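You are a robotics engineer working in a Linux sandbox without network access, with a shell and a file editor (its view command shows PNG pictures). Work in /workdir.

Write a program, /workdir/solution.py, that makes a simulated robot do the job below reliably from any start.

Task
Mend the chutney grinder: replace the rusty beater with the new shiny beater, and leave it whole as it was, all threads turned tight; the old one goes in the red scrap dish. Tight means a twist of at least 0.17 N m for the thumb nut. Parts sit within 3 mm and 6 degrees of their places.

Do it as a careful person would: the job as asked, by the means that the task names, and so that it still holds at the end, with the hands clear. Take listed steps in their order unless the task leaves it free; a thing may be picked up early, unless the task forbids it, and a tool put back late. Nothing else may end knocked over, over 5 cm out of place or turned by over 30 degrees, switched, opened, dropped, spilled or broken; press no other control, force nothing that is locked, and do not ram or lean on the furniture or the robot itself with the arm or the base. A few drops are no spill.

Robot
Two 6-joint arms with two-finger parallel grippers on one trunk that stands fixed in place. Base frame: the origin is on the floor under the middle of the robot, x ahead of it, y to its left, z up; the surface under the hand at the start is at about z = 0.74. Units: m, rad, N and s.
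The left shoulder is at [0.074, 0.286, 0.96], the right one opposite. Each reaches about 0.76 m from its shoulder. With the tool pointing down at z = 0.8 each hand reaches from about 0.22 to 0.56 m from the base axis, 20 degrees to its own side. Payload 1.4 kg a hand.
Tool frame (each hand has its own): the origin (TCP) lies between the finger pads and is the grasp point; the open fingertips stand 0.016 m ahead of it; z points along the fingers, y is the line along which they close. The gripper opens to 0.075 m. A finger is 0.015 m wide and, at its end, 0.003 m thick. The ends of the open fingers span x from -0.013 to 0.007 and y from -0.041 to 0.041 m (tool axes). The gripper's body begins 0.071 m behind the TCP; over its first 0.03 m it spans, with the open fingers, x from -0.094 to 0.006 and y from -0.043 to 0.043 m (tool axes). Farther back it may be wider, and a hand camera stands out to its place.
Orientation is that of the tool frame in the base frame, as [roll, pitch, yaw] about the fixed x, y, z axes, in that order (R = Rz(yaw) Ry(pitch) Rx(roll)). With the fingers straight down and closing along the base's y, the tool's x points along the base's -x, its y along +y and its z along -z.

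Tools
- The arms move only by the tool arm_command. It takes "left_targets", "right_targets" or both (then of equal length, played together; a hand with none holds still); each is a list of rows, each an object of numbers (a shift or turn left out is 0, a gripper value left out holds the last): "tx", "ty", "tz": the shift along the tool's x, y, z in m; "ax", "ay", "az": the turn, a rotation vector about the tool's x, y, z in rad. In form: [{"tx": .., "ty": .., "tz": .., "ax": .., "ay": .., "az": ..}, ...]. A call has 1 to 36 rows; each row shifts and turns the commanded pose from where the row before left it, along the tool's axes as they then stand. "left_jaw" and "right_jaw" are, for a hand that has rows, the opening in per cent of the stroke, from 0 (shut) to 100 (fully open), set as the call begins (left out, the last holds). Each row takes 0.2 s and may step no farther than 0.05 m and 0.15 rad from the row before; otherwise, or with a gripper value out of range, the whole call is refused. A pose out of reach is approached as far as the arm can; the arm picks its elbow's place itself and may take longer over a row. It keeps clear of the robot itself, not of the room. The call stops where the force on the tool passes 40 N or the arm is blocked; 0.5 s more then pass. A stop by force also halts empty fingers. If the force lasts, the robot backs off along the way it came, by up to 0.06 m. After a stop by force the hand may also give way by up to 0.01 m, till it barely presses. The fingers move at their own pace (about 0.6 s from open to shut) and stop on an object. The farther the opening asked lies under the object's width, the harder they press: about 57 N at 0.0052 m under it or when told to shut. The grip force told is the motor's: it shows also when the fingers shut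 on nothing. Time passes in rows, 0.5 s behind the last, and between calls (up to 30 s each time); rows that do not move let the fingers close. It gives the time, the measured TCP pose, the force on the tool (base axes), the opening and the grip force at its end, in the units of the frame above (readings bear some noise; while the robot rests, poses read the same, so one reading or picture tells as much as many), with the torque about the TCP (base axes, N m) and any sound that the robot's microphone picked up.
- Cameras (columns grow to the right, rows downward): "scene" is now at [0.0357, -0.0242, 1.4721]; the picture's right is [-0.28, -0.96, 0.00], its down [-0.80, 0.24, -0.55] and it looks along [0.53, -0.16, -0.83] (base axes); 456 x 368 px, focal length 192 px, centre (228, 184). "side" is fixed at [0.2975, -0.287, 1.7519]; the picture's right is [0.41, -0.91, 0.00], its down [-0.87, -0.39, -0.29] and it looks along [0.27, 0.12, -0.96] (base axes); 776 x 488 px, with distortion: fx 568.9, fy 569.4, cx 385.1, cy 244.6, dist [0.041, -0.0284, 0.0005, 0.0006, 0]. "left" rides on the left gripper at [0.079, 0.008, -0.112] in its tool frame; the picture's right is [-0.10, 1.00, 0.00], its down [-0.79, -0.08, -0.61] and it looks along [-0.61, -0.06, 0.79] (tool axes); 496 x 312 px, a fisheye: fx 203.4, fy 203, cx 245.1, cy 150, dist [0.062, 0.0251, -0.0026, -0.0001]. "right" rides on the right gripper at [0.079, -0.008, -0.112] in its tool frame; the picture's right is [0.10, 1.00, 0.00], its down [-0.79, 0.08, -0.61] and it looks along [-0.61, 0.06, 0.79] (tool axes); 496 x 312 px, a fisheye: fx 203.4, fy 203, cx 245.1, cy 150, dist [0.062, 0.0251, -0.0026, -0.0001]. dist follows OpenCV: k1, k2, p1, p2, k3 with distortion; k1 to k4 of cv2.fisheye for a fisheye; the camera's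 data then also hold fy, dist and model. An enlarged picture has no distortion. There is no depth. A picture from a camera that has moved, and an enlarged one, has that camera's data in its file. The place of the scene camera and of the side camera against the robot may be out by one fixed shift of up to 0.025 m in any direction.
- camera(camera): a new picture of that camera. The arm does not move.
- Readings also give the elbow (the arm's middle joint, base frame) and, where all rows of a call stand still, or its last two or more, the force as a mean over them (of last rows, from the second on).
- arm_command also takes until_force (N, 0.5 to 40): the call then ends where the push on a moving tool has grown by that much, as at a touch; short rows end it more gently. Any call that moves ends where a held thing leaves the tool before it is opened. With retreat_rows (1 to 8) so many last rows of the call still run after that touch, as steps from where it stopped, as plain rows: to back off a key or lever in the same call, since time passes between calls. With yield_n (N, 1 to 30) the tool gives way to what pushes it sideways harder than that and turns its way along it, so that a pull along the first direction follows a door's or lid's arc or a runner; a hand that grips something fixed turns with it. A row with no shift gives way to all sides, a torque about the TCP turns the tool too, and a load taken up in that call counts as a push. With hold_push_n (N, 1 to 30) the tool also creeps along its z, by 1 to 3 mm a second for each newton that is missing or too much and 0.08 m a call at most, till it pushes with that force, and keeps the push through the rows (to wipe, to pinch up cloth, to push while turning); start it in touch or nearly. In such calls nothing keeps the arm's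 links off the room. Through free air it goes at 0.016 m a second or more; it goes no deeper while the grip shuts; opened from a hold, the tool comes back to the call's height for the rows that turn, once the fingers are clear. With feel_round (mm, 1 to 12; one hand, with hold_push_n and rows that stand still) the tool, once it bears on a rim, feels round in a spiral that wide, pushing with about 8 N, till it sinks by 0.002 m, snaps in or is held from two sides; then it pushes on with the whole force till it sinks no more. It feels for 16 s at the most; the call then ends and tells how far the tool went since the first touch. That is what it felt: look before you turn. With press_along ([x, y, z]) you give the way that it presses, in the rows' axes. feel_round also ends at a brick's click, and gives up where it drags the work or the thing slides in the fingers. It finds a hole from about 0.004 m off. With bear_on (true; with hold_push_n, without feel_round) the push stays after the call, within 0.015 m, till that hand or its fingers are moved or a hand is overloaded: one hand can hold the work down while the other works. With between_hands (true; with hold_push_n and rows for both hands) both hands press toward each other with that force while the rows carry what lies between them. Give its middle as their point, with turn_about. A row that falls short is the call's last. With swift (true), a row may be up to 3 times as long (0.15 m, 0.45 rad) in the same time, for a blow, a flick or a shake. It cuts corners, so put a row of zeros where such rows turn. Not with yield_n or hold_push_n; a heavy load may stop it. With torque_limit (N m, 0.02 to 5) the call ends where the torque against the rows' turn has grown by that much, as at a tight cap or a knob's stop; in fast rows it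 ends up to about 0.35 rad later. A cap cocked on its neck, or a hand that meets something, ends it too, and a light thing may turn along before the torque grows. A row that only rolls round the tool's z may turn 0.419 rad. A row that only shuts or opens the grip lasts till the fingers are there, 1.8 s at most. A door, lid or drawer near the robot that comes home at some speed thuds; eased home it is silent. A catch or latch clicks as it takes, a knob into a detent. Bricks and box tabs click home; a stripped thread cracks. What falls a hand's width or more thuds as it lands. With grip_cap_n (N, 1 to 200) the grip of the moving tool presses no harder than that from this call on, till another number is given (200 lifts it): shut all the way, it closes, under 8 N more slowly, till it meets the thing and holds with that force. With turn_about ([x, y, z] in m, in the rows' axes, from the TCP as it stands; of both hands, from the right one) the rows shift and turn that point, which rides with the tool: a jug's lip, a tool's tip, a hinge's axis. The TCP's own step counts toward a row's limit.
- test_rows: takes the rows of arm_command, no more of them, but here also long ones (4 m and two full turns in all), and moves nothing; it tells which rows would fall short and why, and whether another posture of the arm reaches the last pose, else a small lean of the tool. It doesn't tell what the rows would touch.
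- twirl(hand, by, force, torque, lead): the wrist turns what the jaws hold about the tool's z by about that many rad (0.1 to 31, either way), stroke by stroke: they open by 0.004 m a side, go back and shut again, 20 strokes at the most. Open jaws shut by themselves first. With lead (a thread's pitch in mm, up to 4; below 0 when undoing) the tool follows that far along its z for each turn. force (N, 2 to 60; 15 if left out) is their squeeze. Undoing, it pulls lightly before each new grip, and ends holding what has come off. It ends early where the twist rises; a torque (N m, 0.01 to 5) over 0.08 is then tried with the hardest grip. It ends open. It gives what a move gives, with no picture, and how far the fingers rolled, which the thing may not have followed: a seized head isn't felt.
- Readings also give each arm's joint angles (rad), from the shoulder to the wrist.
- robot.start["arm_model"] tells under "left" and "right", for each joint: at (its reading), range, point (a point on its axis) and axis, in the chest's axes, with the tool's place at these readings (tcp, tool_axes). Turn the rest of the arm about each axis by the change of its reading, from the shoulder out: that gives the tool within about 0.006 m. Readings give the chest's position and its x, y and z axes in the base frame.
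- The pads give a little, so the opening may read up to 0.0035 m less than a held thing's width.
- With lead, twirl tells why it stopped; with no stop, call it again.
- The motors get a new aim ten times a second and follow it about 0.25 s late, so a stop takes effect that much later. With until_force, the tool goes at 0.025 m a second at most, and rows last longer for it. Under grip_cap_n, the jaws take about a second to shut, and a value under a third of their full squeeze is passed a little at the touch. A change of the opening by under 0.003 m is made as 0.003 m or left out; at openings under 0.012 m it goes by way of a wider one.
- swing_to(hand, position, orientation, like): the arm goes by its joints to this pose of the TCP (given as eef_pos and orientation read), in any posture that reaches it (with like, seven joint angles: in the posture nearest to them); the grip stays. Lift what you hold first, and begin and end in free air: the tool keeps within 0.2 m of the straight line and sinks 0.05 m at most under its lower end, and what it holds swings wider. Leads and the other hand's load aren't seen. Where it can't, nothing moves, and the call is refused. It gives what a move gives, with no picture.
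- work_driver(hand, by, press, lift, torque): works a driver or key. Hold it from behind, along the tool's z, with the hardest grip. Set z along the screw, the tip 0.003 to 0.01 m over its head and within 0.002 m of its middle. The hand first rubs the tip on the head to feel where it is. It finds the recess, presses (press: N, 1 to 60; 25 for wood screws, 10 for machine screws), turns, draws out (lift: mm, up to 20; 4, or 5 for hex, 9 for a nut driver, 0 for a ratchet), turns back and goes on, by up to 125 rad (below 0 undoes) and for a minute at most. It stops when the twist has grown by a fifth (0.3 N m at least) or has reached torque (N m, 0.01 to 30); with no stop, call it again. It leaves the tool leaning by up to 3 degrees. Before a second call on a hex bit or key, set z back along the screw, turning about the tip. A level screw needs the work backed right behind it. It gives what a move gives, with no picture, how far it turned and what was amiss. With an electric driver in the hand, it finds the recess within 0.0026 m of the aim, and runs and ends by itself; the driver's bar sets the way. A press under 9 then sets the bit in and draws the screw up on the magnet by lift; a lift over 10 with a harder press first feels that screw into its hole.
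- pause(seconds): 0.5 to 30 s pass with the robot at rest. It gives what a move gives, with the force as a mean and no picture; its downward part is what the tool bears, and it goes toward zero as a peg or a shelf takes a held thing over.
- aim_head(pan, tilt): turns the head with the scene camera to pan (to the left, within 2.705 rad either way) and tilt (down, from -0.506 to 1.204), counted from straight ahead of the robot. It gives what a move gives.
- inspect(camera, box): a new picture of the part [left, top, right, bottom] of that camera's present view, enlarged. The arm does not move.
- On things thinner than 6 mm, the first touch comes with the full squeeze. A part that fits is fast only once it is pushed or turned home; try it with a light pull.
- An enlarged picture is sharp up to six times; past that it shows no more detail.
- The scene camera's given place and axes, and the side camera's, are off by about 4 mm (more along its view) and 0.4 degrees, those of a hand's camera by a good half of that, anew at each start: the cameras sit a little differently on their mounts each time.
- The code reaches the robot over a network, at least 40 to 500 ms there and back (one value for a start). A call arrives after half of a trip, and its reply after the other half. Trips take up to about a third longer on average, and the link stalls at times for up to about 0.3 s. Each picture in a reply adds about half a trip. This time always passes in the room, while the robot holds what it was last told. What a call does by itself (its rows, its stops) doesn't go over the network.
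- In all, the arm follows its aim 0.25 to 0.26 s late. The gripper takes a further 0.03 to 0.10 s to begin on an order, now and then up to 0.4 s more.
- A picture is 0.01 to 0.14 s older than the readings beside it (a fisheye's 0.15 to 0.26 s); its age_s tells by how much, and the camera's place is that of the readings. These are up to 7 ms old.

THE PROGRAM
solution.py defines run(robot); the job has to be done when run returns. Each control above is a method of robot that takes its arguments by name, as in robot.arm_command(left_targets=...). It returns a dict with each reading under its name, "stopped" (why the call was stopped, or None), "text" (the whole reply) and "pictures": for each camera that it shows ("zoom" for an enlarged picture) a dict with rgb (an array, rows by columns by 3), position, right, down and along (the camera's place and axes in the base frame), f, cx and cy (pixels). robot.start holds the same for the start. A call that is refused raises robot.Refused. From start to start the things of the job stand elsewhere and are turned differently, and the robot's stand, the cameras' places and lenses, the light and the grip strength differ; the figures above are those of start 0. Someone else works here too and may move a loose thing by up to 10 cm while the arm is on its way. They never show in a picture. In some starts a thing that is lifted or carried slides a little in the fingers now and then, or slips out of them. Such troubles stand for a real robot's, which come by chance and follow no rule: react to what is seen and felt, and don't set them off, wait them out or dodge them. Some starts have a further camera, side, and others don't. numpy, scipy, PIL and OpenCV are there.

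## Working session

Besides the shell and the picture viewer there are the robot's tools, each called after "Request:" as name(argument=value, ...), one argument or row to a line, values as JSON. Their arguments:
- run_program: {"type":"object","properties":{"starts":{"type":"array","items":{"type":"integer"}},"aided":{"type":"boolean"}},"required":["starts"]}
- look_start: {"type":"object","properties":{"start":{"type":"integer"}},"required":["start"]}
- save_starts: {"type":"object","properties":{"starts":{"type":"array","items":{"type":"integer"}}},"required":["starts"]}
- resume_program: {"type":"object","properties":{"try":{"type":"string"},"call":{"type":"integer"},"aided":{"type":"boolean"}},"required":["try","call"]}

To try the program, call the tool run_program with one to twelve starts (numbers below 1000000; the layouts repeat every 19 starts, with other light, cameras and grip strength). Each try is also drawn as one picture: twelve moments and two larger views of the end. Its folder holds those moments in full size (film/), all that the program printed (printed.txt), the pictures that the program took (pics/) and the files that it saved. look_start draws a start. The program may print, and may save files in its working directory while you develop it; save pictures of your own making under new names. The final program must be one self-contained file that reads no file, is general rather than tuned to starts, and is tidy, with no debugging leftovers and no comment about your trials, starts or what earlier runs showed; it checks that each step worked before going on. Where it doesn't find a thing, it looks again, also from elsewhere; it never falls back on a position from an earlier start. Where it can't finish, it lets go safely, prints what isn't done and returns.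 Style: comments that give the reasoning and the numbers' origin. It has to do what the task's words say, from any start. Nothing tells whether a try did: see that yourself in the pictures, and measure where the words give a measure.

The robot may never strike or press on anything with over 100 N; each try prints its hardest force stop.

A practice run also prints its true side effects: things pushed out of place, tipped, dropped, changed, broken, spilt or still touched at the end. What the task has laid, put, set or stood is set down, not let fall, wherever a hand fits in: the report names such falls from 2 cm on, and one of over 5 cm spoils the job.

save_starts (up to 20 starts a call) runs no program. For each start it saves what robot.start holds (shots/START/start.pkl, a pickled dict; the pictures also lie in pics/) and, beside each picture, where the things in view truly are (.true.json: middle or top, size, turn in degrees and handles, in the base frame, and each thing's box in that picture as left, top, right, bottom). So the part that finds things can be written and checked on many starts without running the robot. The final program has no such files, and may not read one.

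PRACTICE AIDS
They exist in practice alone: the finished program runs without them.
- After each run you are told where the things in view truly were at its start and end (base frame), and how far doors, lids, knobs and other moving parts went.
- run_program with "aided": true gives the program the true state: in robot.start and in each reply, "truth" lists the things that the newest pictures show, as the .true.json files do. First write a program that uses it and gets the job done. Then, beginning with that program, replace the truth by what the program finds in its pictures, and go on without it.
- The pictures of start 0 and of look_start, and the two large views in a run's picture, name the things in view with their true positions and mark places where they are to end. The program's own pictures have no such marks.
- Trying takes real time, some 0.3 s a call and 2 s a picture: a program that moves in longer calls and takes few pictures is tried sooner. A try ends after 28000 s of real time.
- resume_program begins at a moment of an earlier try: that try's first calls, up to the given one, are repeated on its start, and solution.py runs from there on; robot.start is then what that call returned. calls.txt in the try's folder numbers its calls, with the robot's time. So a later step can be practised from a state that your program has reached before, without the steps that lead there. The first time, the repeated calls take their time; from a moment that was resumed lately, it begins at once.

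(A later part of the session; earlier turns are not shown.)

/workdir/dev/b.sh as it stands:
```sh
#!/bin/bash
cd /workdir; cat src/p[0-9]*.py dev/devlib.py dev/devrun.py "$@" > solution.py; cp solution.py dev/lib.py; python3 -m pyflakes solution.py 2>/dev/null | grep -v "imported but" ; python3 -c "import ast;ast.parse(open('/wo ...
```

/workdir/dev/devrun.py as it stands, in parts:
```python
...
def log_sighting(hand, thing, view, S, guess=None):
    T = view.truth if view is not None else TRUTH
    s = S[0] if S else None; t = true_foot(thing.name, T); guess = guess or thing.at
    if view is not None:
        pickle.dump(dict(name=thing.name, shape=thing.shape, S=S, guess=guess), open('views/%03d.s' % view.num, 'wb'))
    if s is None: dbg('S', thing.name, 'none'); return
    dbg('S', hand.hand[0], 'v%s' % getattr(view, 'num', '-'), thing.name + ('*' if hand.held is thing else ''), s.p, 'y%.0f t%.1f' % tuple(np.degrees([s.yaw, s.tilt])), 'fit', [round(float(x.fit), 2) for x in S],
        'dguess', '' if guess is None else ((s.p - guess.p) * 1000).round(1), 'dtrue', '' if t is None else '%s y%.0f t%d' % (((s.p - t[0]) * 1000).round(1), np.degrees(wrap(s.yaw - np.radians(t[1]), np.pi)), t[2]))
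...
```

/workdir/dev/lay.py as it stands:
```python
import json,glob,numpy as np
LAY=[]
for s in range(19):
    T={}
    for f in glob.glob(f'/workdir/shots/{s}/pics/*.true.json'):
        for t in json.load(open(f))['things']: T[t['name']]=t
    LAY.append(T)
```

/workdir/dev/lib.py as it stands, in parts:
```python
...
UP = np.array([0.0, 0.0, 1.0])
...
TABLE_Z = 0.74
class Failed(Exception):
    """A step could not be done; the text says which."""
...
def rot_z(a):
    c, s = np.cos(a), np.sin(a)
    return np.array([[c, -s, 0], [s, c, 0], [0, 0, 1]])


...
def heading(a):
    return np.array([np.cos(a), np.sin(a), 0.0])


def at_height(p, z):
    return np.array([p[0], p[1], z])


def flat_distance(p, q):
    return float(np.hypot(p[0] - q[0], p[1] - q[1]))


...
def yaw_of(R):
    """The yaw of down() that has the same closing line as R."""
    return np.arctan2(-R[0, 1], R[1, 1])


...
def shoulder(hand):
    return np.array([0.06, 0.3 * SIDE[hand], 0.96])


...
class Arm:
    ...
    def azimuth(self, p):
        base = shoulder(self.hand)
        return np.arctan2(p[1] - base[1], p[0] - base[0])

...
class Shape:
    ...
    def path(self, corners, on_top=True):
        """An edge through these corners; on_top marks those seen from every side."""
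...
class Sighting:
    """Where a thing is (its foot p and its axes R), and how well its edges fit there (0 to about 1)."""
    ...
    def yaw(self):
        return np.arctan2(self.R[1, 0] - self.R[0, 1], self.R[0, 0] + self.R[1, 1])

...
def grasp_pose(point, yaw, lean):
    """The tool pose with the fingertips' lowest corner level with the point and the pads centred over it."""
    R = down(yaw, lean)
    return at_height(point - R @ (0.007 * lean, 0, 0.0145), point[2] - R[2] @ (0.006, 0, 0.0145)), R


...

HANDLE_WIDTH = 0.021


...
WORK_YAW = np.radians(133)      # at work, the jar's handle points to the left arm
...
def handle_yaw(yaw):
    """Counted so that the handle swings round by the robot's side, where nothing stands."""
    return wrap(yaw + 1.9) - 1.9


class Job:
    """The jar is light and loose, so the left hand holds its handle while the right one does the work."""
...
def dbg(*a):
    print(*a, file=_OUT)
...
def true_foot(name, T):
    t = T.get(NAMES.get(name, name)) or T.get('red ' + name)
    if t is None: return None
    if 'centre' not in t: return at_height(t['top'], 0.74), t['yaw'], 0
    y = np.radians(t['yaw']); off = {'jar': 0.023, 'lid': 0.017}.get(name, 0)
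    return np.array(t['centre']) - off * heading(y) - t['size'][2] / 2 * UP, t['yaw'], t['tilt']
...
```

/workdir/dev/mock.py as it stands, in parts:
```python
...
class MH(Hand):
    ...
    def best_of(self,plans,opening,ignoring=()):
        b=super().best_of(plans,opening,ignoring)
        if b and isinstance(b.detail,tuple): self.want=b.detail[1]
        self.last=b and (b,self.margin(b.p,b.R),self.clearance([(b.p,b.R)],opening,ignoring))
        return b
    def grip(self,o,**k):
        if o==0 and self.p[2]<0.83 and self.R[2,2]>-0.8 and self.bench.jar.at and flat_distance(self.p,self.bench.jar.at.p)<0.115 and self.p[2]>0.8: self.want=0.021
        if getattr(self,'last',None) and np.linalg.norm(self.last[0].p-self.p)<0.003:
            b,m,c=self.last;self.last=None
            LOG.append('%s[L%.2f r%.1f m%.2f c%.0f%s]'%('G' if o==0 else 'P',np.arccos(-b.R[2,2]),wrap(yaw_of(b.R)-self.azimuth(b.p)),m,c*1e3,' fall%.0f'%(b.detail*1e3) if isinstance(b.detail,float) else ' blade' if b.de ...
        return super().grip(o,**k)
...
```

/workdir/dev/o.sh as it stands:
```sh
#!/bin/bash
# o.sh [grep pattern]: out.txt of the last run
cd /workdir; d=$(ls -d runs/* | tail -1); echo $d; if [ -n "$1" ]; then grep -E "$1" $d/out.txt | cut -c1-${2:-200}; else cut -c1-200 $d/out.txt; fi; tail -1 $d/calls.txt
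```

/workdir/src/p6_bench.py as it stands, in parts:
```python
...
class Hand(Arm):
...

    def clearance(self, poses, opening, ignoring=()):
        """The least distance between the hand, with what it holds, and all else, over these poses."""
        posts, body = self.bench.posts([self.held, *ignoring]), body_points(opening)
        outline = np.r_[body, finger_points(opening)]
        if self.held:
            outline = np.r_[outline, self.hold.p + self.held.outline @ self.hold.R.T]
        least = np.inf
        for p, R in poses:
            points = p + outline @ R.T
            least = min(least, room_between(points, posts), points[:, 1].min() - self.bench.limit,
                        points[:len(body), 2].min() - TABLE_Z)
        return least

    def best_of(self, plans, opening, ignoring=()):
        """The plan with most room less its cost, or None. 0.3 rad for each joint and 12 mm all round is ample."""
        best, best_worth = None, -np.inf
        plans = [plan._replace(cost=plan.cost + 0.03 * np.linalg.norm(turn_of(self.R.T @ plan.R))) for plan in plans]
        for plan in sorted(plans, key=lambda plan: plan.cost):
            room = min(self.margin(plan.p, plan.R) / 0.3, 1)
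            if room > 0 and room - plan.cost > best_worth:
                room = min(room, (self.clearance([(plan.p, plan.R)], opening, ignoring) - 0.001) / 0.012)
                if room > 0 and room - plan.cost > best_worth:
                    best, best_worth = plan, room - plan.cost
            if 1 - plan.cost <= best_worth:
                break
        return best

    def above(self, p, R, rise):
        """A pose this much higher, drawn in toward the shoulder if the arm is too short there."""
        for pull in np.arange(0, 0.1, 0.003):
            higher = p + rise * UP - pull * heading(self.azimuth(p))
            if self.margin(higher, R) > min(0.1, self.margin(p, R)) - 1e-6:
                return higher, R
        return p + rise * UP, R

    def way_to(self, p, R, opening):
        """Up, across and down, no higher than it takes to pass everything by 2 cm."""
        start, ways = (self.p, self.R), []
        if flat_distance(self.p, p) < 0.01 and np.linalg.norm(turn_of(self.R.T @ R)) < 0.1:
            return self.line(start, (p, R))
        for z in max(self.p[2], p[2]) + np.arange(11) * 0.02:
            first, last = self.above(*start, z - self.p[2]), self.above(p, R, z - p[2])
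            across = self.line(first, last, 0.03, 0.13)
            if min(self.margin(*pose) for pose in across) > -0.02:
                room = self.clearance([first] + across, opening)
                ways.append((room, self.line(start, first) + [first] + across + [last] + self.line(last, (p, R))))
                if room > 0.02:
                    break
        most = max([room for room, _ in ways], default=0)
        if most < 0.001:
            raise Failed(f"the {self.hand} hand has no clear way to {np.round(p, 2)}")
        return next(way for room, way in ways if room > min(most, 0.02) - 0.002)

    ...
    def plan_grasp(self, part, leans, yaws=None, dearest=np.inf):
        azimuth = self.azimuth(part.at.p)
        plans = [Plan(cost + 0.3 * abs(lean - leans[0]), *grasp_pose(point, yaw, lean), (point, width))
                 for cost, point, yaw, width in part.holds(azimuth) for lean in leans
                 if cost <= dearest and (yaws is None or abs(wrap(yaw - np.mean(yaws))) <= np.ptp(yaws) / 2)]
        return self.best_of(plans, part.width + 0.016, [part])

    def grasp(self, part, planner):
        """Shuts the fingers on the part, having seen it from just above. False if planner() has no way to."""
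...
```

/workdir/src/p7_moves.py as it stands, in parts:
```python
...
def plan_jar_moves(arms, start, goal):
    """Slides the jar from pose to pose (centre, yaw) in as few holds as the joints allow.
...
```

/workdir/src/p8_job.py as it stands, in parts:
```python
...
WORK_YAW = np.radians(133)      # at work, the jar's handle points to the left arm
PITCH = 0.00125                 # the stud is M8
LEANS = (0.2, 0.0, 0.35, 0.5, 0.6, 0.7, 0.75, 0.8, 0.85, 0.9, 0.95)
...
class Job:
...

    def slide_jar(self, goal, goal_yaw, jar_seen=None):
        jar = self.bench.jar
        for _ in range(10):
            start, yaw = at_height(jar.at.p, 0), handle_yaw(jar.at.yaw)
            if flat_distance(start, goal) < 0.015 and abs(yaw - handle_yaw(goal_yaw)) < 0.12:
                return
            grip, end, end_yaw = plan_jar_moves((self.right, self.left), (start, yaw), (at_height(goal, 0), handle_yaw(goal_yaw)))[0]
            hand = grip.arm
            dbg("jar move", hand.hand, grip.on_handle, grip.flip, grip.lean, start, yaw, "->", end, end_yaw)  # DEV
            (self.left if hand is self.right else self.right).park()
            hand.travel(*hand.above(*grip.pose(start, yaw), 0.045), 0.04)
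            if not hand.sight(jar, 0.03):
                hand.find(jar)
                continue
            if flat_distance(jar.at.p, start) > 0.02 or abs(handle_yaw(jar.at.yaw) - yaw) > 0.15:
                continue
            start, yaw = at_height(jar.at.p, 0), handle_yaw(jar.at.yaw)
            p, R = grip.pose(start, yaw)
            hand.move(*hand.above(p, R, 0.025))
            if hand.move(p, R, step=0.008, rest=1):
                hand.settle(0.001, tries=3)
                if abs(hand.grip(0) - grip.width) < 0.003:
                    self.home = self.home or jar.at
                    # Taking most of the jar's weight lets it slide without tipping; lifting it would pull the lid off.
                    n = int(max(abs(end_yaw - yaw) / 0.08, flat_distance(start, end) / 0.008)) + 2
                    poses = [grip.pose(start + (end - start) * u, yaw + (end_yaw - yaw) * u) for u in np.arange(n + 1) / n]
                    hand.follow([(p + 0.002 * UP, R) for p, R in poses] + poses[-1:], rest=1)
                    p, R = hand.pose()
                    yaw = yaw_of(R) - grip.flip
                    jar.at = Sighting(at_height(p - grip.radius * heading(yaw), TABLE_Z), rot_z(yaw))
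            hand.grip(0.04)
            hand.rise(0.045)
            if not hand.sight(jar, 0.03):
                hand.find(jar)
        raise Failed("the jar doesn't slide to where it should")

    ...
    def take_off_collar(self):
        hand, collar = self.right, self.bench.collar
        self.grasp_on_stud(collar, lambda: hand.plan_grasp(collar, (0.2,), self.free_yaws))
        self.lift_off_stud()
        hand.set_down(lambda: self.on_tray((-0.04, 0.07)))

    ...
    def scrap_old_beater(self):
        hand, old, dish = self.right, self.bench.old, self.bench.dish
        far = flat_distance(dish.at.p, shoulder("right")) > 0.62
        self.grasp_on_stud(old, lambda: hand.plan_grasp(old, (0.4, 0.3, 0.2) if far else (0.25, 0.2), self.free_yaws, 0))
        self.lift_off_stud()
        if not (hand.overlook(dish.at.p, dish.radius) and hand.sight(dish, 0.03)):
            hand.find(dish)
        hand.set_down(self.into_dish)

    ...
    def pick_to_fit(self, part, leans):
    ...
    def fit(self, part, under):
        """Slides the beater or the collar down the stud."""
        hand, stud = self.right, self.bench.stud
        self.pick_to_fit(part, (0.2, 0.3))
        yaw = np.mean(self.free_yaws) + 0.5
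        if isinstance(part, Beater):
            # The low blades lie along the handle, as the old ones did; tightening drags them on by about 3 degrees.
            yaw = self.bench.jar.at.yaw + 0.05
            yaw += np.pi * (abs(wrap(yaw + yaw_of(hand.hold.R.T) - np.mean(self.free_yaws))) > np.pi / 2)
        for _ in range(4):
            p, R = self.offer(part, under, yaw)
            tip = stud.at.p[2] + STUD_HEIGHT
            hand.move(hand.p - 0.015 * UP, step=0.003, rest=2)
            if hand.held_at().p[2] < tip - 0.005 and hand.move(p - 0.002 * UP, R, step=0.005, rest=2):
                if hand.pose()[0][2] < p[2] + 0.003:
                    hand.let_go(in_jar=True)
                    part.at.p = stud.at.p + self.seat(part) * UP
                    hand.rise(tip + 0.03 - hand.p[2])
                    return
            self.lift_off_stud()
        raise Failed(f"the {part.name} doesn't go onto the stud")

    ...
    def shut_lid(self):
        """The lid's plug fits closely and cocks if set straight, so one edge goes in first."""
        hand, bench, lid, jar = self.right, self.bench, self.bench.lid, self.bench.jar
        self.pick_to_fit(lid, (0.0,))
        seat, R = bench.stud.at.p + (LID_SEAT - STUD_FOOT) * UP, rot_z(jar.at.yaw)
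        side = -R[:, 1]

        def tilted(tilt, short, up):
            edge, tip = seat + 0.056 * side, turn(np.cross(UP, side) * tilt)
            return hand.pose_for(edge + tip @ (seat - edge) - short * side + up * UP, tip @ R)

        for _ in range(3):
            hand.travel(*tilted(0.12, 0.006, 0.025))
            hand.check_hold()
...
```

```bash
cd /workdir && python3 - <<'E'
s=open('/workdir/src/p6_bench.py').read()
s=s.replace('''    def clearance(self, poses, opening, ignoring=()):
        """The least distance between the hand, with what it holds, and all else, over these poses."""''','''    def clearance(self, poses, opening, ignoring=(), touching=False):
        """The least distance between the hand, with what it holds, and all else, over these poses.

        `touching` allows the fingers and what they hold down onto the bench.
        """''')
s=s.replace("points[:len(body), 2].min() - TABLE_Z)","points[:len(body) if touching else None, 2].min() - TABLE_Z)")
s=s.replace("self.clearance([(plan.p, plan.R)], opening, ignoring) - 0.001","self.clearance([(plan.p, plan.R)], opening, ignoring, True) - 0.001")
s=s.replace('''        for z in max(self.p[2], p[2]) + np.arange(11) * 0.02:
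            first, last = self.above(*start, z - self.p[2]), self.above(p, R, z - p[2])''','''        for z in np.arange(min(self.p[2], p[2]), 1.05, 0.015):
            first, last = self.above(*start, max(z - self.p[2], 0)), self.above(p, R, max(z - p[2], 0))''')
open('/workdir/src/p6_bench.py','w').write(s)
s=open('/workdir/dev/mock.py').read()
s=s.replace("    def grip(self,o,**k):","    def grasp(self,part,planner):\n        self.want=part.width;return super().grasp(part,planner)\n    def grip(self,o,**k):").replace("self.clearance([(b.p,b.R)],opening,ignoring))","self.clearance([(b.p,b.R)],opening,ignoring,True))")
open('/workdir/dev/mock.py','w').write(s)
E
cat > /tmp/jp.py <<'E'
import sys; sys.path.insert(0,'/workdir/dev')
from mock import *
j=Job(Rob)
rng=np.random.default_rng(0)
res=[]
for k in range(120):
    n=k%19;T=LAY[n];p,y,_=true_foot('jar',T);tx=T['brass tray']['centre'][0]
    if k>=38:
        a=rng.uniform(0,6.28);p=p+rng.uniform(.05,.1)*heading(a);y+=rng.uniform(-30,30)
    for h in (j.left,j.right): h.errors.x[1:6]=rng.normal(0,1,5)*[.01,.01,.05,.05,.05]
    try:
        r=plan_jar_moves((j.right,j.left),(at_height(p,0),handle_yaw(np.radians(y))),(np.array([max(.41,tx-.045),-.09,0]),handle_yaw(WORK_YAW)))
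        r=' '.join('%s%s%.2f'%(g.arm.hand[0],'H' if g.on_handle else 'f',g.lean) for g,_,_ in r)
    except Failed: r='FAIL'
    if k<38 or r=='FAIL' or r.count(' ')>1: print(k,n,p[:2].round(2),round(y),r)
E
sed -i 's/^    grips += \[JarGrip(arm, True.*$/    pass/' src/p7_moves.py; dev/b.sh; python3 /tmp/jp.py
```

```text
0 0 [ 0.42 -0.08] -46 rf0.00
1 1 [ 0.38 -0.1 ] -127 rf0.00
2 2 [0.49 0.09] -97 lf-0.25 rf0.50
3 3 [0.49 0.09] -72 lf0.25 rf0.25
4 4 [0.49 0.06] -110 rf0.50
5 5 [0.39 0.  ] -72 rf0.00
6 6 [ 0.4  -0.03] -72 rf0.00
7 7 [0.43 0.07] -81 rf0.50
8 8 [ 0.37 -0.02] -83 rf0.00
9 9 [ 0.39 -0.02] -22 rf0.00
10 10 [0.43 0.09] -123 rf0.50
11 11 [0.49 0.08] -54 lf0.25 rf0.25
12 12 [0.5  0.11] -113 lf0.00 rf0.50
13 13 [ 0.44 -0.04] -107 rf0.25
14 14 [ 0.44 -0.02] -71 rf0.25
15 15 [ 0.42 -0.01] -116 rf0.25
16 16 [ 0.45 -0.04] -32 rf0.00
17 17 [ 0.42 -0.02] -78 rf0.25
18 18 [0.51 0.12] -79 lf0.50 rf0.50
19 0 [ 0.42 -0.08] -46 rf0.00
20 1 [ 0.38 -0.1 ] -127 rf0.00
21 2 [0.49 0.09] -97 lf-0.25 rf0.50
22 3 [0.49 0.09] -72 lf0.25 rf0.25
23 4 [0.49 0.06] -110 rf0.50
24 5 [0.39 0.  ] -72 rf0.00
25 6 [ 0.4  -0.03] -72 rf0.00
26 7 [0.43 0.07] -81 rf0.50
27 8 [ 0.37 -0.02] -83 rf0.00
28 9 [ 0.39 -0.02] -22 rf0.00
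29 10 [0.43 0.09] -123 rf0.50
30 11 [0.49 0.08] -54 lf0.25 rf0.25
31 12 [0.5  0.11] -113 lf0.00 rf0.50
32 13 [ 0.44 -0.04] -107 rf0.25
33 14 [ 0.44 -0.02] -71 rf0.25
34 15 [ 0.42 -0.01] -116 rf0.25
35 16 [ 0.45 -0.04] -32 rf0.00
36 17 [ 0.42 -0.02] -78 rf0.25
37 18 [0.51 0.12] -79 lf0.50 rf0.50
40 2 [0.58 0.08] -80 FAIL
118 4 [0.56 0.07] -114 FAIL
```

```bash
cd /workdir && cat > src/p7_moves.py <<'E'
# ---------------------------------------------------------------- sliding the jar by the lid's fin

class FinGrip(namedtuple("FinGrip", "hand flip lean")):
    def pose(self, centre, yaw):
        # The fin stands from 0.122 to 0.144 m over the bench.
        return grasp_pose(at_height(centre, TABLE_Z + 0.1275), yaw + self.flip, self.lean)

    def margin(self, centre, yaw, rise=0.0):
        p, R = self.pose(centre, yaw)
        return self.hand.margin(p + rise * UP, R)


def plan_slide(hands, start, goal):
    """The first of as few slides as the joints allow from pose to pose (centre, yaw): grip, centre, yaw.

    The jar keeps to the straight line; how far it has turned at each change of grip is searched on a grid.
    """
    grips = [FinGrip(*how) for how in product(hands, (0, np.pi), (0.0, 0.25, -0.25, 0.5, -0.5, 0.75, -0.75))]
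    nodes = np.array(list(product(range(7), range(13))))
    poses = [(start[0] + (goal[0] - start[0]) * i / 6, start[1] + (goal[1] - start[1]) * j / 12) for i, j in nodes]
    held = np.array([[grip.margin(*pose) for pose in poses] for grip in grips])
    clear = np.array([[grip.margin(*pose, rise=0.025) for pose in poses] for grip in grips])
    line = np.rint(nodes[:, None, None] + (nodes[None, :, None] - nodes[:, None, None])
                   * np.linspace(0, 1, 13)[:, None]).astype(int) @ [13, 1]
    room = np.minimum(held[:, line].min(-1), np.minimum(clear[:, :, None], clear[:, None, :]))
    # More than 0.2 rad of room gains nothing; beyond that an upright hand is surest.
    room = np.minimum(room, 0.2) - np.array([0.1 * grip.lean ** 2 for grip in grips])[:, None, None]
    choice, room = room.argmax(0), room.max(0)
    best, first = room[0], np.arange(len(nodes))
    for wanted in (0.12, 0.05, 0.0):
        if best[-1] > wanted:
            return (grips[choice[0, first[-1]]], *poses[first[-1]])
        through = np.minimum(best[:, None], room)
        best, first = through.max(0), first[through.argmax(0)]
    raise Failed("the jar stands where no hand can take hold of it")


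E
python3 - <<'E'
s=open('/workdir/src/p8_job.py').read()
s=s.replace('''            grip, end, end_yaw = plan_jar_moves((self.right, self.left), (start, yaw), (at_height(goal, 0), handle_yaw(goal_yaw)))[0]
            hand = grip.arm
            dbg("jar move", hand.hand, grip.on_handle,''','''            grip, end, end_yaw = plan_slide((self.right, self.left), (start, yaw), (at_height(goal, 0), handle_yaw(goal_yaw)))
            hand = grip.hand
            dbg("jar move", hand.hand, False,''')
s=s.replace("abs(hand.grip(0) - grip.width) < 0.003","abs(hand.grip(0) - self.bench.lid.width) < 0.003")
s=s.replace('''                    yaw = yaw_of(R) - grip.flip
                    jar.at = Sighting(at_height(p - grip.radius * heading(yaw), TABLE_Z), rot_z(yaw))''','''                    jar.at = Sighting(at_height(end + p - poses[-1][0], TABLE_Z), rot_z(yaw_of(R) - grip.flip))''')
s=s.replace("PITCH = 0.00125 ","HANDLE_WIDTH = 0.021\nPITCH = 0.00125 ").replace(", jar_seen=None","")
open('/workdir/src/p8_job.py','w').write(s)
E
dev/b.sh; python3 dev/mock.py
```

```text
0 |1 G[L0.50 r0.6 m0.33 c57] P[L0.50 r0.0 m1.08 c19] |2 jar:rf0.00 |3 |4 G[L0.00 r-1.4 m0.42 c39] P[L0.00 r0.3 m0.59 c11] |5 P[L0.00 r0.0 m0.97 c17] |6 G[L0.20 r-1.0 m0.74 c5] P[L0.20 r0.0 m1.06 c19] |7 G[L0.40 r0.2 m1.13 c5] P[L0.60 r0.0 m0.31 c14 fall2] |8 G[L0.20 r0.0 m0.95 c23] |9 G[L0.20 r0.8 m1.07 c16] |10 G[L0.00 r0.4 m0.98 c15] |11 |12 G[L0.00 r0.3 m0.59 c26] |13 jar:rf0.00 worst 0.14 0.11 t630 looks37 cpu4
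1 |1 G[L0.60 r0.1 m0.48 c60] P[L0.60 r0.0 m0.94 c19] |2 jar:rf0.00 |3 |4 G[L0.00 r-1.4 m0.42 c39] P[L0.00 r0.0 m0.64 c11] |5 P[L0.00 r0.0 m0.98 c19] |6 G[L0.20 r-1.0 m0.74 c5] P[L0.20 r0.0 m1.03 c19] |7 G[L0.40 r0.2 m1.13 c5] P[L1.05 r-0.2 m0.13 c8 fall14] |8 G[L0.20 r0.0 m0.96 c23] |9 G[L0.20 r0.8 m1.04 c13] |10 G[L0.00 r0.4 m0.99 c13] |11 |12 G[L0.00 r0.0 m0.64 c11] |13 jar:rf0.00 worst 0.14 0.10 t620 looks37 cpu4
2 |1 G[L0.75 r0.0 m0.35 c17] P[L0.75 r0.0 m1.01 c19] |2 jar:rf0.75 |3 |4 G[L0.00 r-1.3 m0.30 c39] P[L0.00 r0.3 m0.51 c12] |5 P[L0.00 r0.0 m0.86 c17] |6 G[L0.20 r0.0 m0.74 c5] P[L0.20 r0.0 m1.06 c20] |7 G[L0.40 r0.3 m1.11 c5] P[L0.95 r0.1 m0.17 c7 fall11] |8 G[L0.20 r1.5 m0.54 c32] |9 G[L0.20 r0.6 m1.02 c15] |10 G[L0.00 r0.2 m0.86 c13] |11 |12 G[L0.00 r0.3 m0.51 c37] FAILED the right hand has no clear way to [ 0.45 -0.09  0.91] worst 0.14 0.11 t574 looks33 cpu3
3 |1 G[L0.50 r-0.4 m0.54 c33] P[L0.50 r0.0 m1.06 c19] |2 jar:lf0.25 jar:rf0.25 |3 |4 G[L0.00 r-1.4 m0.42 c39] P[L0.00 r-0.3 m0.74 c13] |5 P[L0.00 r0.0 m0.98 c16] |6 G[L0.20 r-0.4 m0.82 c5] P[L0.20 r0.0 m1.04 c12] |7 G[L0.40 r0.2 m1.13 c5] P[L0.85 r0.0 m0.39 c15 fall8] |8 G[L0.20 r0.0 m0.96 c18] |9 G[L0.20 r0.2 m1.04 c12] |10 G[L0.00 r0.2 m0.98 c13] |11 |12 G[L0.00 r-0.3 m0.74 c15] |13 jar:rf0.25 jar:lf0.25 worst 0.14 0.10 t666 looks41 cpu5
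4 |1 G[L0.50 r-0.3 m0.62 c69] P[L0.50 r0.0 m0.82 c19] |2 jar:rf0.75 |3 |4 G[L0.00 r-1.4 m0.42 c39] P[L0.00 r-0.3 m0.86 c13] |5 P[L0.00 r0.0 m0.83 c15] |6 G[L0.20 r-0.4 m0.82 c5] P[L0.20 r0.0 m0.80 c13] |7 G[L0.40 r0.2 m1.13 c5] P[L0.75 r0.0 m0.36 c18 fall5] |8 G[L0.20 r-0.0 m1.09 c19] |9 G[L0.20 r0.0 m0.80 c13] |10 G[L0.00 r0.2 m0.82 c13] |11 |12 G[L0.00 r-0.3 m0.86 c14] |13 jar:rf0.75 worst 0.14 0.10 t619 looks37 cpu4
5 |1 G[L0.35 r-0.1 m0.48 c43] P[L0.35 r0.0 m1.00 c19] |2 jar:rf0.25 |3 |4 G[L0.00 r-1.4 m0.42 c39] P[L0.00 r-0.3 m0.86 c13] |5 P[L0.00 r0.0 m0.83 c15] |6 G[L0.20 r-0.4 m0.82 c5] P[L0.20 r0.0 m0.80 c13] |7 G[L0.25 r0.2 m0.95 c1] P[L0.35 r-0.0 m0.39 c14 fall1] |8 G[L0.20 r0.0 m1.09 c19] |9 G[L0.20 r0.0 m0.80 c13] |10 G[L0.00 r0.2 m0.82 c13] |11 |12 G[L0.00 r-0.3 m0.86 c14] |13 jar:rf0.25 worst 0.14 0.10 t619 looks37 cpu4
6 |1 G[L0.50 r0.0 m0.39 c57] P[L0.50 r0.0 m1.06 c20] |2 jar:rf0.00 |3 |4 G[L0.00 r-1.4 m0.42 c39] P[L0.00 r0.3 m0.69 c11] |5 P[L0.00 r0.0 m0.98 c16] |6 G[L0.20 r-0.4 m0.82 c5] P[L0.20 r0.0 m1.04 c20] |7 G[L0.40 r0.2 m1.13 c5] P[L0.75 r0.0 m0.38 c14 fall5] |8 G[L0.20 r-1.3 m0.80 c22] |9 G[L0.20 r0.6 m1.04 c15] |10 G[L0.00 r0.2 m0.98 c13] |11 |12 G[L0.00 r0.3 m0.69 c37] |13 jar:rf0.00 worst 0.14 0.12 t620 looks37 cpu4
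7 |1 G[L0.50 r0.6 m0.40 c57] P[L0.50 r0.0 m0.82 c19] |2 jar:rf0.50 |3 |4 G[L0.00 r-1.4 m0.42 c39] P[L0.00 r-0.3 m0.86 c13] |5 P[L0.00 r0.0 m0.83 c15] |6 G[L0.20 r-0.4 m0.82 c5] P[L0.20 r0.0 m0.80 c13] |7 G[L0.40 r0.2 m1.13 c5] P[L0.65 r0.0 m0.37 c14 fall2] |8 G[L0.20 r0.0 m1.09 c19] |9 G[L0.20 r0.0 m0.80 c13] |10 G[L0.00 r0.2 m0.82 c13] |11 |12 G[L0.00 r-0.3 m0.86 c14] |13 jar:rf0.50 worst 0.14 0.10 t621 looks37 cpu4
8 |1 G[L0.35 r0.7 m0.35 c76] P[L0.35 r0.0 m1.00 c19] |2 jar:rf0.00 |3 |4 G[L0.00 r-1.4 m0.42 c39] P[L0.00 r-0.3 m0.86 c13] |5 P[L0.00 r0.0 m0.83 c15] |6 G[L0.20 r-0.4 m0.82 c5] P[L0.20 r0.0 m0.80 c13] |7 G[L0.25 r0.2 m0.95 c1] P[L0.45 r0.0 m0.32 c19 fall2] |8 G[L0.20 r0.0 m1.09 c19] |9 G[L0.20 r0.0 m0.80 c13] |10 G[L0.00 r0.2 m0.82 c13] |11 |12 G[L0.00 r-0.3 m0.86 c14] |13 jar:rf0.00 worst 0.14 0.10 t619 looks37 cpu4
9 |1 G[L0.60 r0.1 m0.55 c45] P[L0.60 r0.0 m0.94 c19] |2 jar:rf0.00 jar:rf0.00 |3 |4 G[L0.00 r-1.4 m0.42 c39] P[L0.00 r-0.3 m0.74 c13] |5 P[L0.00 r0.0 m0.98 c16] |6 G[L0.20 r-0.4 m0.82 c5] P[L0.20 r0.0 m1.04 c12] |7 G[L0.40 r0.2 m1.13 c5] P[L0.90 r0.0 m0.36 c15 fall10] |8 G[L0.20 r0.0 m0.96 c18] |9 G[L0.20 r0.2 m1.04 c12] |10 G[L0.00 r0.2 m0.98 c13] |11 |12 G[L0.00 r-0.3 m0.74 c15] |13 jar:rf0.00 jar:rf0.00 worst 0.14 0.02 t654 looks41 cpu5
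10 |1 G[L0.50 r-0.2 m0.38 c41] P[L0.50 r0.0 m0.82 c19] |2 jar:rf0.50 |3 |4 G[L0.00 r-1.4 m0.42 c39] P[L0.00 r-0.3 m0.86 c13] |5 P[L0.00 r0.0 m0.83 c15] |6 G[L0.20 r-0.4 m0.82 c5] P[L0.20 r0.0 m0.80 c13] |7 G[L0.40 r0.2 m1.13 c5] P[L0.65 r0.0 m0.39 c15 fall2] |8 G[L0.20 r0.0 m1.09 c19] |9 G[L0.20 r0.0 m0.80 c13] |10 G[L0.00 r0.2 m0.82 c13] |11 |12 G[L0.00 r-0.3 m0.86 c14] |13 jar:rf0.50 worst 0.14 0.10 t616 looks37 cpu4
11 |1 G[L0.85 r0.0 m0.33 c27] P[L0.85 r0.0 m0.46 c23] |2 jar:lf0.25 jar:rf0.25 |3 |4 G[L0.00 r-1.4 m0.42 c39] P[L0.00 r0.0 m0.82 c11] |5 P[L0.00 r0.0 m0.83 c16] |6 G[L0.20 r-0.4 m0.82 c5] P[L0.20 r0.0 m0.80 c19] |7 G[L0.25 r0.2 m0.95 c1] P[L0.35 r0.2 m0.43 c14 fall1] |8 G[L0.20 r-0.7 m1.05 c23] |9 G[L0.20 r0.6 m0.81 c14] |10 G[L0.00 r0.2 m0.82 c13] |11 |12 G[L0.00 r0.0 m0.82 c18] |13 jar:rf0.25 jar:lf0.25 worst 0.11 0.10 t671 looks41 cpu6
12 |1 G[L0.20 r1.4 m0.47 c60] P[L0.20 r0.0 m1.09 c19] |2 jar:rf0.75 |3 |4 G[L0.00 r-1.4 m0.42 c39] P[L0.00 r-0.3 m0.86 c13] |5 P[L0.00 r0.0 m0.83 c15] |6 G[L0.20 r-0.4 m0.82 c5] P[L0.20 r0.0 m0.80 c13] |7 G[L0.40 r0.2 m1.13 c5] P[L0.75 r0.0 m0.37 c16 fall5] |8 G[L0.20 r0.0 m1.09 c19] |9 G[L0.20 r0.0 m0.80 c13] |10 G[L0.00 r0.2 m0.82 c13] |11 |12 G[L0.00 r-0.3 m0.86 c14] |13 jar:rf0.75 worst 0.14 0.10 t621 looks37 cpu4
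13 |1 G[L0.50 r0.5 m0.51 c57] P[L0.50 r0.0 m0.82 c19] |2 jar:rf0.25 |3 |4 G[L0.00 r-1.4 m0.42 c39] P[L0.00 r-0.3 m0.86 c13] |5 P[L0.00 r0.0 m0.83 c15] |6 G[L0.20 r-0.4 m0.82 c5] P[L0.20 r0.0 m0.80 c13] |7 G[L0.25 r0.2 m0.95 c1] P[L0.50 r0.0 m0.43 c15 fall2] |8 G[L0.20 r0.0 m1.09 c19] |9 G[L0.20 r0.0 m0.80 c13] |10 G[L0.00 r0.2 m0.82 c13] |11 |12 G[L0.00 r-0.3 m0.86 c14] |13 jar:rf0.25 worst 0.14 0.10 t616 looks37 cpu4
14 |1 G[L0.50 r0.1 m0.63 c57] P[L0.50 r0.0 m0.82 c19] |2 jar:rf0.25 |3 |4 G[L0.00 r-1.4 m0.42 c39] P[L0.00 r-0.3 m0.86 c13] |5 P[L0.00 r0.0 m0.83 c15] |6 G[L0.20 r-0.4 m0.82 c5] P[L0.20 r0.0 m0.80 c13] |7 G[L0.40 r0.2 m1.13 c5] P[L0.75 r0.0 m0.33 c16 fall5] |8 G[L0.20 r0.0 m1.09 c19] |9 G[L0.20 r0.0 m0.80 c13] |10 G[L0.00 r0.2 m0.82 c13] |11 |12 G[L0.00 r-0.3 m0.86 c14] |13 jar:rf0.25 worst 0.14 0.10 t621 looks37 cpu4
15 |1 G[L0.80 r-1.0 m0.37 c32] P[L0.80 r0.0 m0.51 c19] |2 jar:rf0.25 |3 |4 G[L0.00 r-1.4 m0.42 c39] P[L0.00 r-0.3 m0.86 c13] |5 P[L0.00 r0.0 m0.83 c15] |6 G[L0.20 r-0.4 m0.82 c5] P[L0.20 r0.0 m0.80 c13] |7 G[L0.25 r0.2 m0.95 c1] P[L0.45 r0.0 m0.38 c14 fall2] |8 G[L0.20 r0.0 m1.09 c19] |9 G[L0.20 r0.0 m0.80 c13] |10 G[L0.00 r0.2 m0.82 c13] |11 |12 G[L0.00 r-0.3 m0.86 c14] |13 jar:rf0.25 worst 0.14 0.10 t616 looks37 cpu4
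16 |1 G[L0.35 r0.0 m0.59 c51] P[L0.35 r0.0 m1.00 c19] |2 jar:rf0.00 |3 |4 G[L0.00 r-1.4 m0.42 c39] P[L0.00 r0.0 m0.82 c11] |5 P[L0.00 r0.0 m0.83 c16] |6 G[L0.20 r-0.4 m0.82 c5] P[L0.20 r0.0 m0.80 c19] |7 G[L0.40 r0.2 m1.13 c5] P[L0.65 r0.0 m0.40 c13 fall2] |8 G[L0.20 r-1.6 m0.48 c17] |9 G[L0.20 r0.6 m0.81 c14] |10 G[L0.00 r0.2 m0.82 c13] |11 |12 G[L0.00 r0.0 m0.82 c18] |13 jar:rf0.00 worst 0.14 0.10 t632 looks37 cpu5
17 |1 G[L0.35 r0.0 m0.53 c29] P[L0.35 r0.0 m1.00 c23] |2 jar:rf0.25 |3 |4 G[L0.00 r-1.4 m0.42 c39] P[L0.00 r0.0 m0.82 c11] |5 P[L0.00 r0.0 m0.83 c16] |6 G[L0.20 r-0.4 m0.82 c5] P[L0.20 r0.0 m0.80 c19] |7 G[L0.25 r0.2 m0.95 c1] P[L0.35 r0.0 m0.43 c16 fall1] |8 G[L0.20 r-0.6 m1.05 c23] |9 G[L0.20 r0.6 m0.81 c14] |10 G[L0.00 r0.2 m0.82 c13] |11 |12 G[L0.00 r0.0 m0.82 c18] |13 jar:rf0.25 worst 0.14 0.10 t622 looks37 cpu4
18 |1 G[L0.90 r0.2 m0.24 c11 blade] P[L0.90 r0.0 m0.68 c13] |2 jar:lf0.50 jar:rf0.50 |3 |4 G[L0.00 r-1.3 m0.30 c39] P[L0.00 r0.6 m0.59 c11] |5 P[L0.00 r0.0 m0.86 c17] |6 G[L0.20 r0.0 m0.74 c5] P[L0.20 r0.0 m1.06 c16] |7 G[L0.40 r0.3 m1.11 c5] P[L1.05 r0.0 m0.16 c4 fall14] |8 G[L0.20 r-1.6 m0.51 c24] |9 G[L0.20 r0.6 m1.02 c15] |10 G[L0.00 r0.2 m0.86 c13] |11 |12 G[L0.00 r0.6 m0.59 c26] FAILED the right hand has no clear way to [ 0.45 -0.09  0.91] worst 0.14 0.10 t600 looks35 cpu4
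```

```bash
cd /workdir && python3 - <<'E'
s=open('/workdir/src/p7_moves.py').read()
s=s.replace("0.1 * grip.lean ** 2","0.3 * grip.lean ** 2")
open('/workdir/src/p7_moves.py','w').write(s)
s=open('/workdir/src/p6_bench.py').read()
i=s.index('    def above(self');j=s.index('    def way_to')
s=s[:i]+'''    def drawn_in(self, p, R, margin):
        """The pose, moved toward the shoulder as far as it takes to leave the joints this margin."""
        for pull in np.arange(0, 0.1, 0.002):
            nearer = p - pull * heading(self.azimuth(p))
            if self.margin(nearer, R) > margin - 1e-6:
                return nearer, R
        return p, R

    def above(self, p, R, rise):
        return self.drawn_in(p + rise * UP, R, min(0.1, self.margin(p, R)))

'''+s[j:]
s=s.replace('''            across = self.line(first, last, 0.03, 0.13)
''','''            margin = min(0.1, self.margin(*first), self.margin(*last))
            across = [self.drawn_in(*pose, margin) for pose in self.line(first, last, 0.03, 0.13)]
''')
open('/workdir/src/p6_bench.py','w').write(s)
s=open('/workdir/src/p8_job.py').read()
s=s.replace("hand.plan_grasp(collar, (0.2,), self.free_yaws)","hand.plan_grasp(collar, (0.3,), self.free_yaws)")
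s=s.replace('''        far = flat_distance(dish.at.p, shoulder("right")) > 0.62
''','').replace("(0.4, 0.3, 0.2) if far else (0.25, 0.2)","(0.45,)").replace("self.pick_to_fit(part, (0.2, 0.3))","self.pick_to_fit(part, (0.45 if isinstance(part, Beater) else 0.3,))")
open('/workdir/src/p8_job.py','w').write(s)
E
dev/b.sh; python3 dev/mock.py 2 5 9 11 16 18
```

```text
2 |1 G[L0.75 r0.0 m0.35 c17] P[L0.75 r0.0 m1.01 c19] |2 jar:lf-0.25 jar:rf0.25 |3 |4 G[L0.00 r-1.3 m0.30 c39] P[L0.00 r0.3 m0.51 c12] |5 P[L0.00 r0.0 m0.86 c17] |6 G[L0.30 r-0.4 m0.88 c10] P[L0.30 r-0.0 m1.16 c20] |7 G[L0.45 r0.3 m1.19 c3] P[L0.95 r0.1 m0.15 c6 fall10] |8 G[L0.45 r1.5 m0.44 c30] |9 G[L0.30 r0.6 m1.16 c13] |10 G[L0.00 r0.2 m0.86 c13] |11 |12 G[L0.00 r0.3 m0.51 c37] FAILED the right hand has no clear way to [ 0.45 -0.09  0.91] worst 0.11 0.10 t598 looks35 cpu4
5 |1 G[L0.35 r-0.1 m0.48 c43] P[L0.35 r0.0 m1.00 c19] |2 jar:rf0.25 |3 |4 G[L0.00 r-1.4 m0.42 c39] P[L0.00 r-0.3 m0.86 c13] |5 P[L0.00 r0.0 m0.83 c15] |6 G[L0.30 r-0.2 m0.99 c10] P[L0.30 r0.0 m0.69 c13] |7 G[L0.45 r0.2 m1.07 c3] P[L0.45 r0.0 m0.63 c15 fall0] |8 G[L0.45 r0.0 m0.88 c18] |9 G[L0.30 r0.0 m0.69 c13] |10 G[L0.00 r0.2 m0.82 c13] |11 |12 G[L0.00 r-0.3 m0.86 c14] |13 jar:rf0.25 worst 0.14 0.10 t619 looks37 cpu4
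9 |1 G[L0.60 r0.1 m0.55 c45] P[L0.60 r0.0 m0.94 c19] |2 jar:rf0.00 jar:rf0.00 |3 |4 G[L0.00 r-1.4 m0.42 c39] P[L0.00 r-0.3 m0.74 c13] |5 P[L0.00 r0.0 m0.98 c16] |6 G[L0.30 r-0.2 m0.99 c10] P[L0.30 r0.0 m0.92 c13] |7 G[L0.45 r0.2 m1.07 c3] P[L0.90 r0.0 m0.35 c15 fall8] |8 G[L0.45 r0.0 m1.12 c17] |9 G[L0.30 r-0.8 m0.96 c13] |10 G[L0.00 r0.2 m0.98 c13] |11 |12 G[L0.00 r-0.3 m0.74 c15] |13 jar:rf0.00 jar:rf0.00 worst 0.14 0.10 t656 looks41 cpu5
11 |1 G[L0.85 r0.0 m0.33 c27] P[L0.85 r0.0 m0.46 c23] |2 jar:lf0.25 jar:rf0.25 |3 |4 G[L0.00 r-1.4 m0.42 c39] P[L0.00 r0.0 m0.82 c11] |5 P[L0.00 r0.0 m0.83 c16] |6 G[L0.30 r-0.2 m0.99 c10] P[L0.30 r0.0 m0.69 c20] |7 G[L0.45 r0.2 m1.07 c3] P[L0.45 r0.2 m0.66 c13 fall0] |8 G[L0.45 r-0.7 m0.96 c24] |9 G[L0.30 r0.4 m0.70 c17] |10 G[L0.00 r0.2 m0.82 c13] |11 |12 G[L0.00 r0.0 m0.82 c18] |13 jar:rf0.25 jar:lf0.25 worst 0.12 0.10 t672 looks41 cpu5
16 |1 G[L0.35 r0.0 m0.59 c51] P[L0.35 r0.0 m1.00 c19] |2 jar:rf0.00 |3 |4 G[L0.00 r-1.4 m0.42 c39] P[L0.00 r0.0 m0.82 c11] |5 P[L0.00 r0.0 m0.83 c16] |6 G[L0.30 r-0.2 m0.99 c10] P[L0.30 r0.0 m0.69 c20] |7 G[L0.45 r0.2 m1.07 c3] P[L0.65 r0.0 m0.39 c14 fall2] |8 G[L0.45 r1.6 m0.41 c30] |9 G[L0.30 r0.4 m0.70 c17] |10 G[L0.00 r0.2 m0.82 c13] |11 |12 G[L0.00 r0.0 m0.82 c18] |13 jar:rf0.00 worst 0.14 0.10 t631 looks37 cpu5
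18 |1 G[L0.90 r0.2 m0.24 c11 blade] P[L0.90 r0.0 m0.68 c13] |2 jar:lf0.50 jar:rf0.50 |3 |4 G[L0.00 r-1.3 m0.30 c39] P[L0.00 r0.6 m0.59 c11] |5 P[L0.00 r0.0 m0.86 c17] |6 G[L0.30 r-0.4 m0.88 c10] P[L0.30 r-0.0 m1.16 c18] |7 G[L0.45 r0.3 m1.19 c3] P[L1.00 r0.0 m0.07 c4 fall11] |8 G[L0.45 r1.6 m0.40 c29] |9 G[L0.30 r0.6 m1.16 c13] |10 G[L0.00 r0.2 m0.86 c13] |11 |12 G[L0.00 r0.6 m0.59 c26] FAILED the right hand has no clear way to [ 0.45 -0.09  0.91] worst 0.14 0.07 t599 looks35 cpu4
```

```bash
cd /workdir && sed -i 's/        side = -R\[:, 1\]/        side = R[:, 1]      # the edge nearest to the arm, so that the tilt adds to its reach/; s/(0.45,)/(0.38,)/; s/(0.45 if isinstance/(0.38 if isinstance/' src/p8_job.py && dev/b.sh; python3 dev/mock.py 2 18 1
```

```text
2 |1 G[L0.75 r0.0 m0.35 c17] P[L0.75 r0.0 m1.01 c19] |2 jar:lf-0.25 jar:rf0.25 |3 |4 G[L0.00 r-1.3 m0.30 c39] P[L0.00 r0.3 m0.51 c12] |5 P[L0.00 r0.0 m0.86 c17] |6 G[L0.30 r-0.4 m0.88 c10] P[L0.30 r-0.0 m1.16 c20] |7 G[L0.38 r0.3 m1.07 c5] P[L0.95 r0.1 m0.17 c8 fall12] |8 G[L0.38 r1.5 m0.47 c31] |9 G[L0.30 r0.6 m1.16 c13] |10 G[L0.00 r0.2 m0.86 c13] |11 |12 G[L0.00 r0.3 m0.51 c37] |13 jar:rf0.25 jar:lf-0.25 worst 0.11 0.10 t663 looks41 cpu5
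18 |1 G[L0.90 r0.2 m0.24 c11 blade] P[L0.90 r0.0 m0.68 c13] |2 jar:lf0.50 jar:rf0.50 |3 |4 G[L0.00 r-1.3 m0.30 c39] P[L0.00 r0.6 m0.59 c11] |5 P[L0.00 r0.0 m0.86 c17] |6 G[L0.30 r-0.4 m0.88 c10] P[L0.30 r-0.0 m1.16 c18] |7 G[L0.38 r0.3 m1.07 c5] P[L1.05 r0.0 m0.17 c5 fall15] |8 G[L0.38 r1.6 m0.43 c30] |9 G[L0.30 r0.6 m1.16 c13] |10 G[L0.00 r0.2 m0.86 c13] |11 |12 G[L0.00 r0.6 m0.59 c26] |13 jar:rf0.25 jar:lf0.50 worst 0.10 0.10 t669 looks41 cpu5
1 |1 G[L0.60 r0.1 m0.48 c60] P[L0.60 r0.0 m0.94 c19] |2 jar:rf0.00 |3 |4 G[L0.00 r-1.4 m0.42 c39] P[L0.00 r0.0 m0.64 c11] |5 P[L0.00 r0.0 m0.98 c19] |6 G[L0.30 r-0.4 m0.97 c10] P[L0.30 r0.0 m0.91 c19] |7 G[L0.38 r0.2 m1.16 c5] P[L1.05 r-0.1 m0.19 c7 fall15] |8 G[L0.38 r0.0 m1.21 c23] |9 G[L0.30 r0.6 m0.93 c17] |10 G[L0.00 r0.4 m0.99 c13] |11 |12 G[L0.00 r0.0 m0.64 c11] |13 jar:rf0.00 worst 0.14 0.10 t620 looks37 cpu4
```

Request:
run_program(
  starts=[5],
  aided=true,
)

```text
start 5: the program ran to its end; ended at 93 s after 59 calls; force stops 0; side effects: none; picture: runs/035_start5/film.png
truly, at the start (base frame, m): chutney jar middle [0.395, -0.019, 0.795], turned -72.0 degrees; shiny beater middle [0.578, -0.137, 0.749], turned -78.0 degrees; sealing collar middle [0.388, 0.003, 0.813], turned -72.0 degrees; thumb nut middle [0.388, 0.003, 0.827], turned -72.0 degrees; chutney jar lid middle [0.393, -0.013, 0.864], turned -72.0 degrees; rusty beater middle [0.388, 0.003, 0.799], turned -72.0 degrees; scrap dish top [0.612, -0.295, 0.744], turned -92.0 degrees; brass tray middle [0.398, -0.333, 0.748], turned -90.0 degrees; filter lid middle [0.323, 0.262, 0.753], turned -90.0 degrees; filter pot middle [0.423, 0.257, 0.775], turned -90.0 degrees; pressing disc middle [0.328, 0.362, 0.769], turned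 -90.0 degrees; pierced cup middle [0.423, 0.362, 0.773], turned -90.0 degrees; red scrap dish middle [0.612, -0.295, 0.751], turned -92.0 degrees
truly, at the end (base frame, m): chutney jar middle [0.395, -0.019, 0.795], turned -72.0 degrees; shiny beater middle [0.578, -0.137, 0.749], turned -78.0 degrees; sealing collar middle [0.388, 0.003, 0.813], turned -72.0 degrees; thumb nut middle [0.388, 0.003, 0.827], turned -72.0 degrees; chutney jar lid middle [0.393, -0.013, 0.864], turned -72.0 degrees; rusty beater middle [0.388, 0.003, 0.799], turned -72.0 degrees; scrap dish top [0.612, -0.295, 0.744], turned -92.0 degrees; red scrap dish middle [0.612, -0.295, 0.751], turned -92.0 degrees; brass tray middle [0.398, -0.333, 0.748], turned -90.0 degrees; pressing disc middle [0.328, 0.362, 0.769], turned -90.0 degrees; filter lid middle [0.323, 0.262, 0.753], turned -90.0 degrees; filter pot middle [0.423, 0.257, 0.775], turned -90.0 degrees; pierced cup middle [0.423, 0.362, 0.773], turned -90.0 degrees; red gift box right inner wall middle [0.393, 0.568, 0.741], turned to 0.0 degrees (shut 90.0, open 0.0); leaflet middle [0.757, 0.009, 0.889], turned -80.0 degrees; red gift box right wall top middle [0.393, 0.605, 0.741], turned to 0.0 degrees (shut 90.0, open 0.0)
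truly, parts that move: red gift box right inner wall turns from 90 (shut) to 0 (open) degrees: 0 at the start, 0 to 0 on the way, 0 at the end; red gift box right wall top turns from 90 (shut) to 0 (open) degrees: 0 at the start, 0 to 0 on the way, 0 at the end; red gift box right front ear turns from 90 (shut) to 0 (open) degrees: -0 at the start, -0 to -0 on the way, -0 at the end; red gift box right outer wall turns from 90 (shut) to 0 (open) degrees: -0 at the start, -0 to -0 on the way, -0 at the end
failed at lay the shiny beater ready .name, shape=thing.shape, S=S, guess=guess), open('views/%03d.s' % view.num, 'wb'))
    ~~~~~~~~~~~^^^^^^^^^^^^^^^^^^^^^^^^^^^^^^^^^^^^^^^^^^^^^^^^^^^^^^^^^^^^^^^^^^^^^^^^^^^^^^^^^^^^^^^^^^^^^^^^^^^
_pickle.PicklingError: Can't pickle <class '<run_path>.Shape'>: import of module '<run_path>' failed
```

```bash
cd /workdir && python3 - <<'E'
s=open('/workdir/dev/devrun.py').read()
s=s.replace("pickle.dump(dict(name=thing.name, shape=thing.shape, S=S, guess=guess), open('views/%03d.s' % view.num, 'wb'))","pickle.dump(dict(name=thing.name, shape=[k for k, v in globals().items() if v is (thing.loose_shape if hand.held is thing else thing.shape)][0], S=[x.__dict__ for x in S], guess=guess and guess.__dict__, true=t), open('views/%03d.s' % view.num, 'wb'))")
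open('/workdir/dev/devrun.py','w').write(s)
E
dev/b.sh; dev/o.sh '^(S|STEP|calib|ERR)' 250
```

```text
runs/035_start5
STEP 0 look round t0.0 cpu 0
calibration left 2268 [-0.    1.1  -0.57  0.76 -0.97 -2.99] [-0.0027  0.0002  0.001   0.0017  0.0005 -0.    ]
S r v- jar [0.383  0.0038 0.746 ] y-74 t0.6 fit [0.64, 0.59, 0.58] dguess  dtrue [-4.9  0.9  6.5] y-2 t0
calibration right 3170 [-0.    0.91 -0.42 -4.44 -1.35  0.82] [-0.0005  0.0026 -0.0014  0.001   0.0021 -0.0008]
S r v- jar [ 0.3854 -0.0076  0.7447] y-73 t0.4 fit [0.64, 0.59, 0.57] dguess [  2.4 -11.5  -1.3] dtrue [ -2.5 -10.5   5.2] y-1 t0
S r v- tray [ 0.4005 -0.3446  0.7314] y1 t0.2 fit [1.0, 0.81, 0.8] dguess  dtrue [  2.5 -11.6  -8.6] y-89 t0
S r v- scrap dish [ 0.619  -0.3035  0.7248] y-1 t0.1 fit [0.93, 0.55, 0.5] dguess  dtrue [  7.   -8.5 -15.2] y-89 t0
STEP 1 lay the shiny beater ready t76.2 cpu 21
S r v- shiny beater [ 0.52   -0.4526  0.74  ] y90 t0.0 fit [0.14, 0.14, 0.14, 0.13] dguess  dtrue [ -58.  -315.6    0. ] y-12 t0
ERROR Traceback (most recent call last):
59 92.8 s inspect
```

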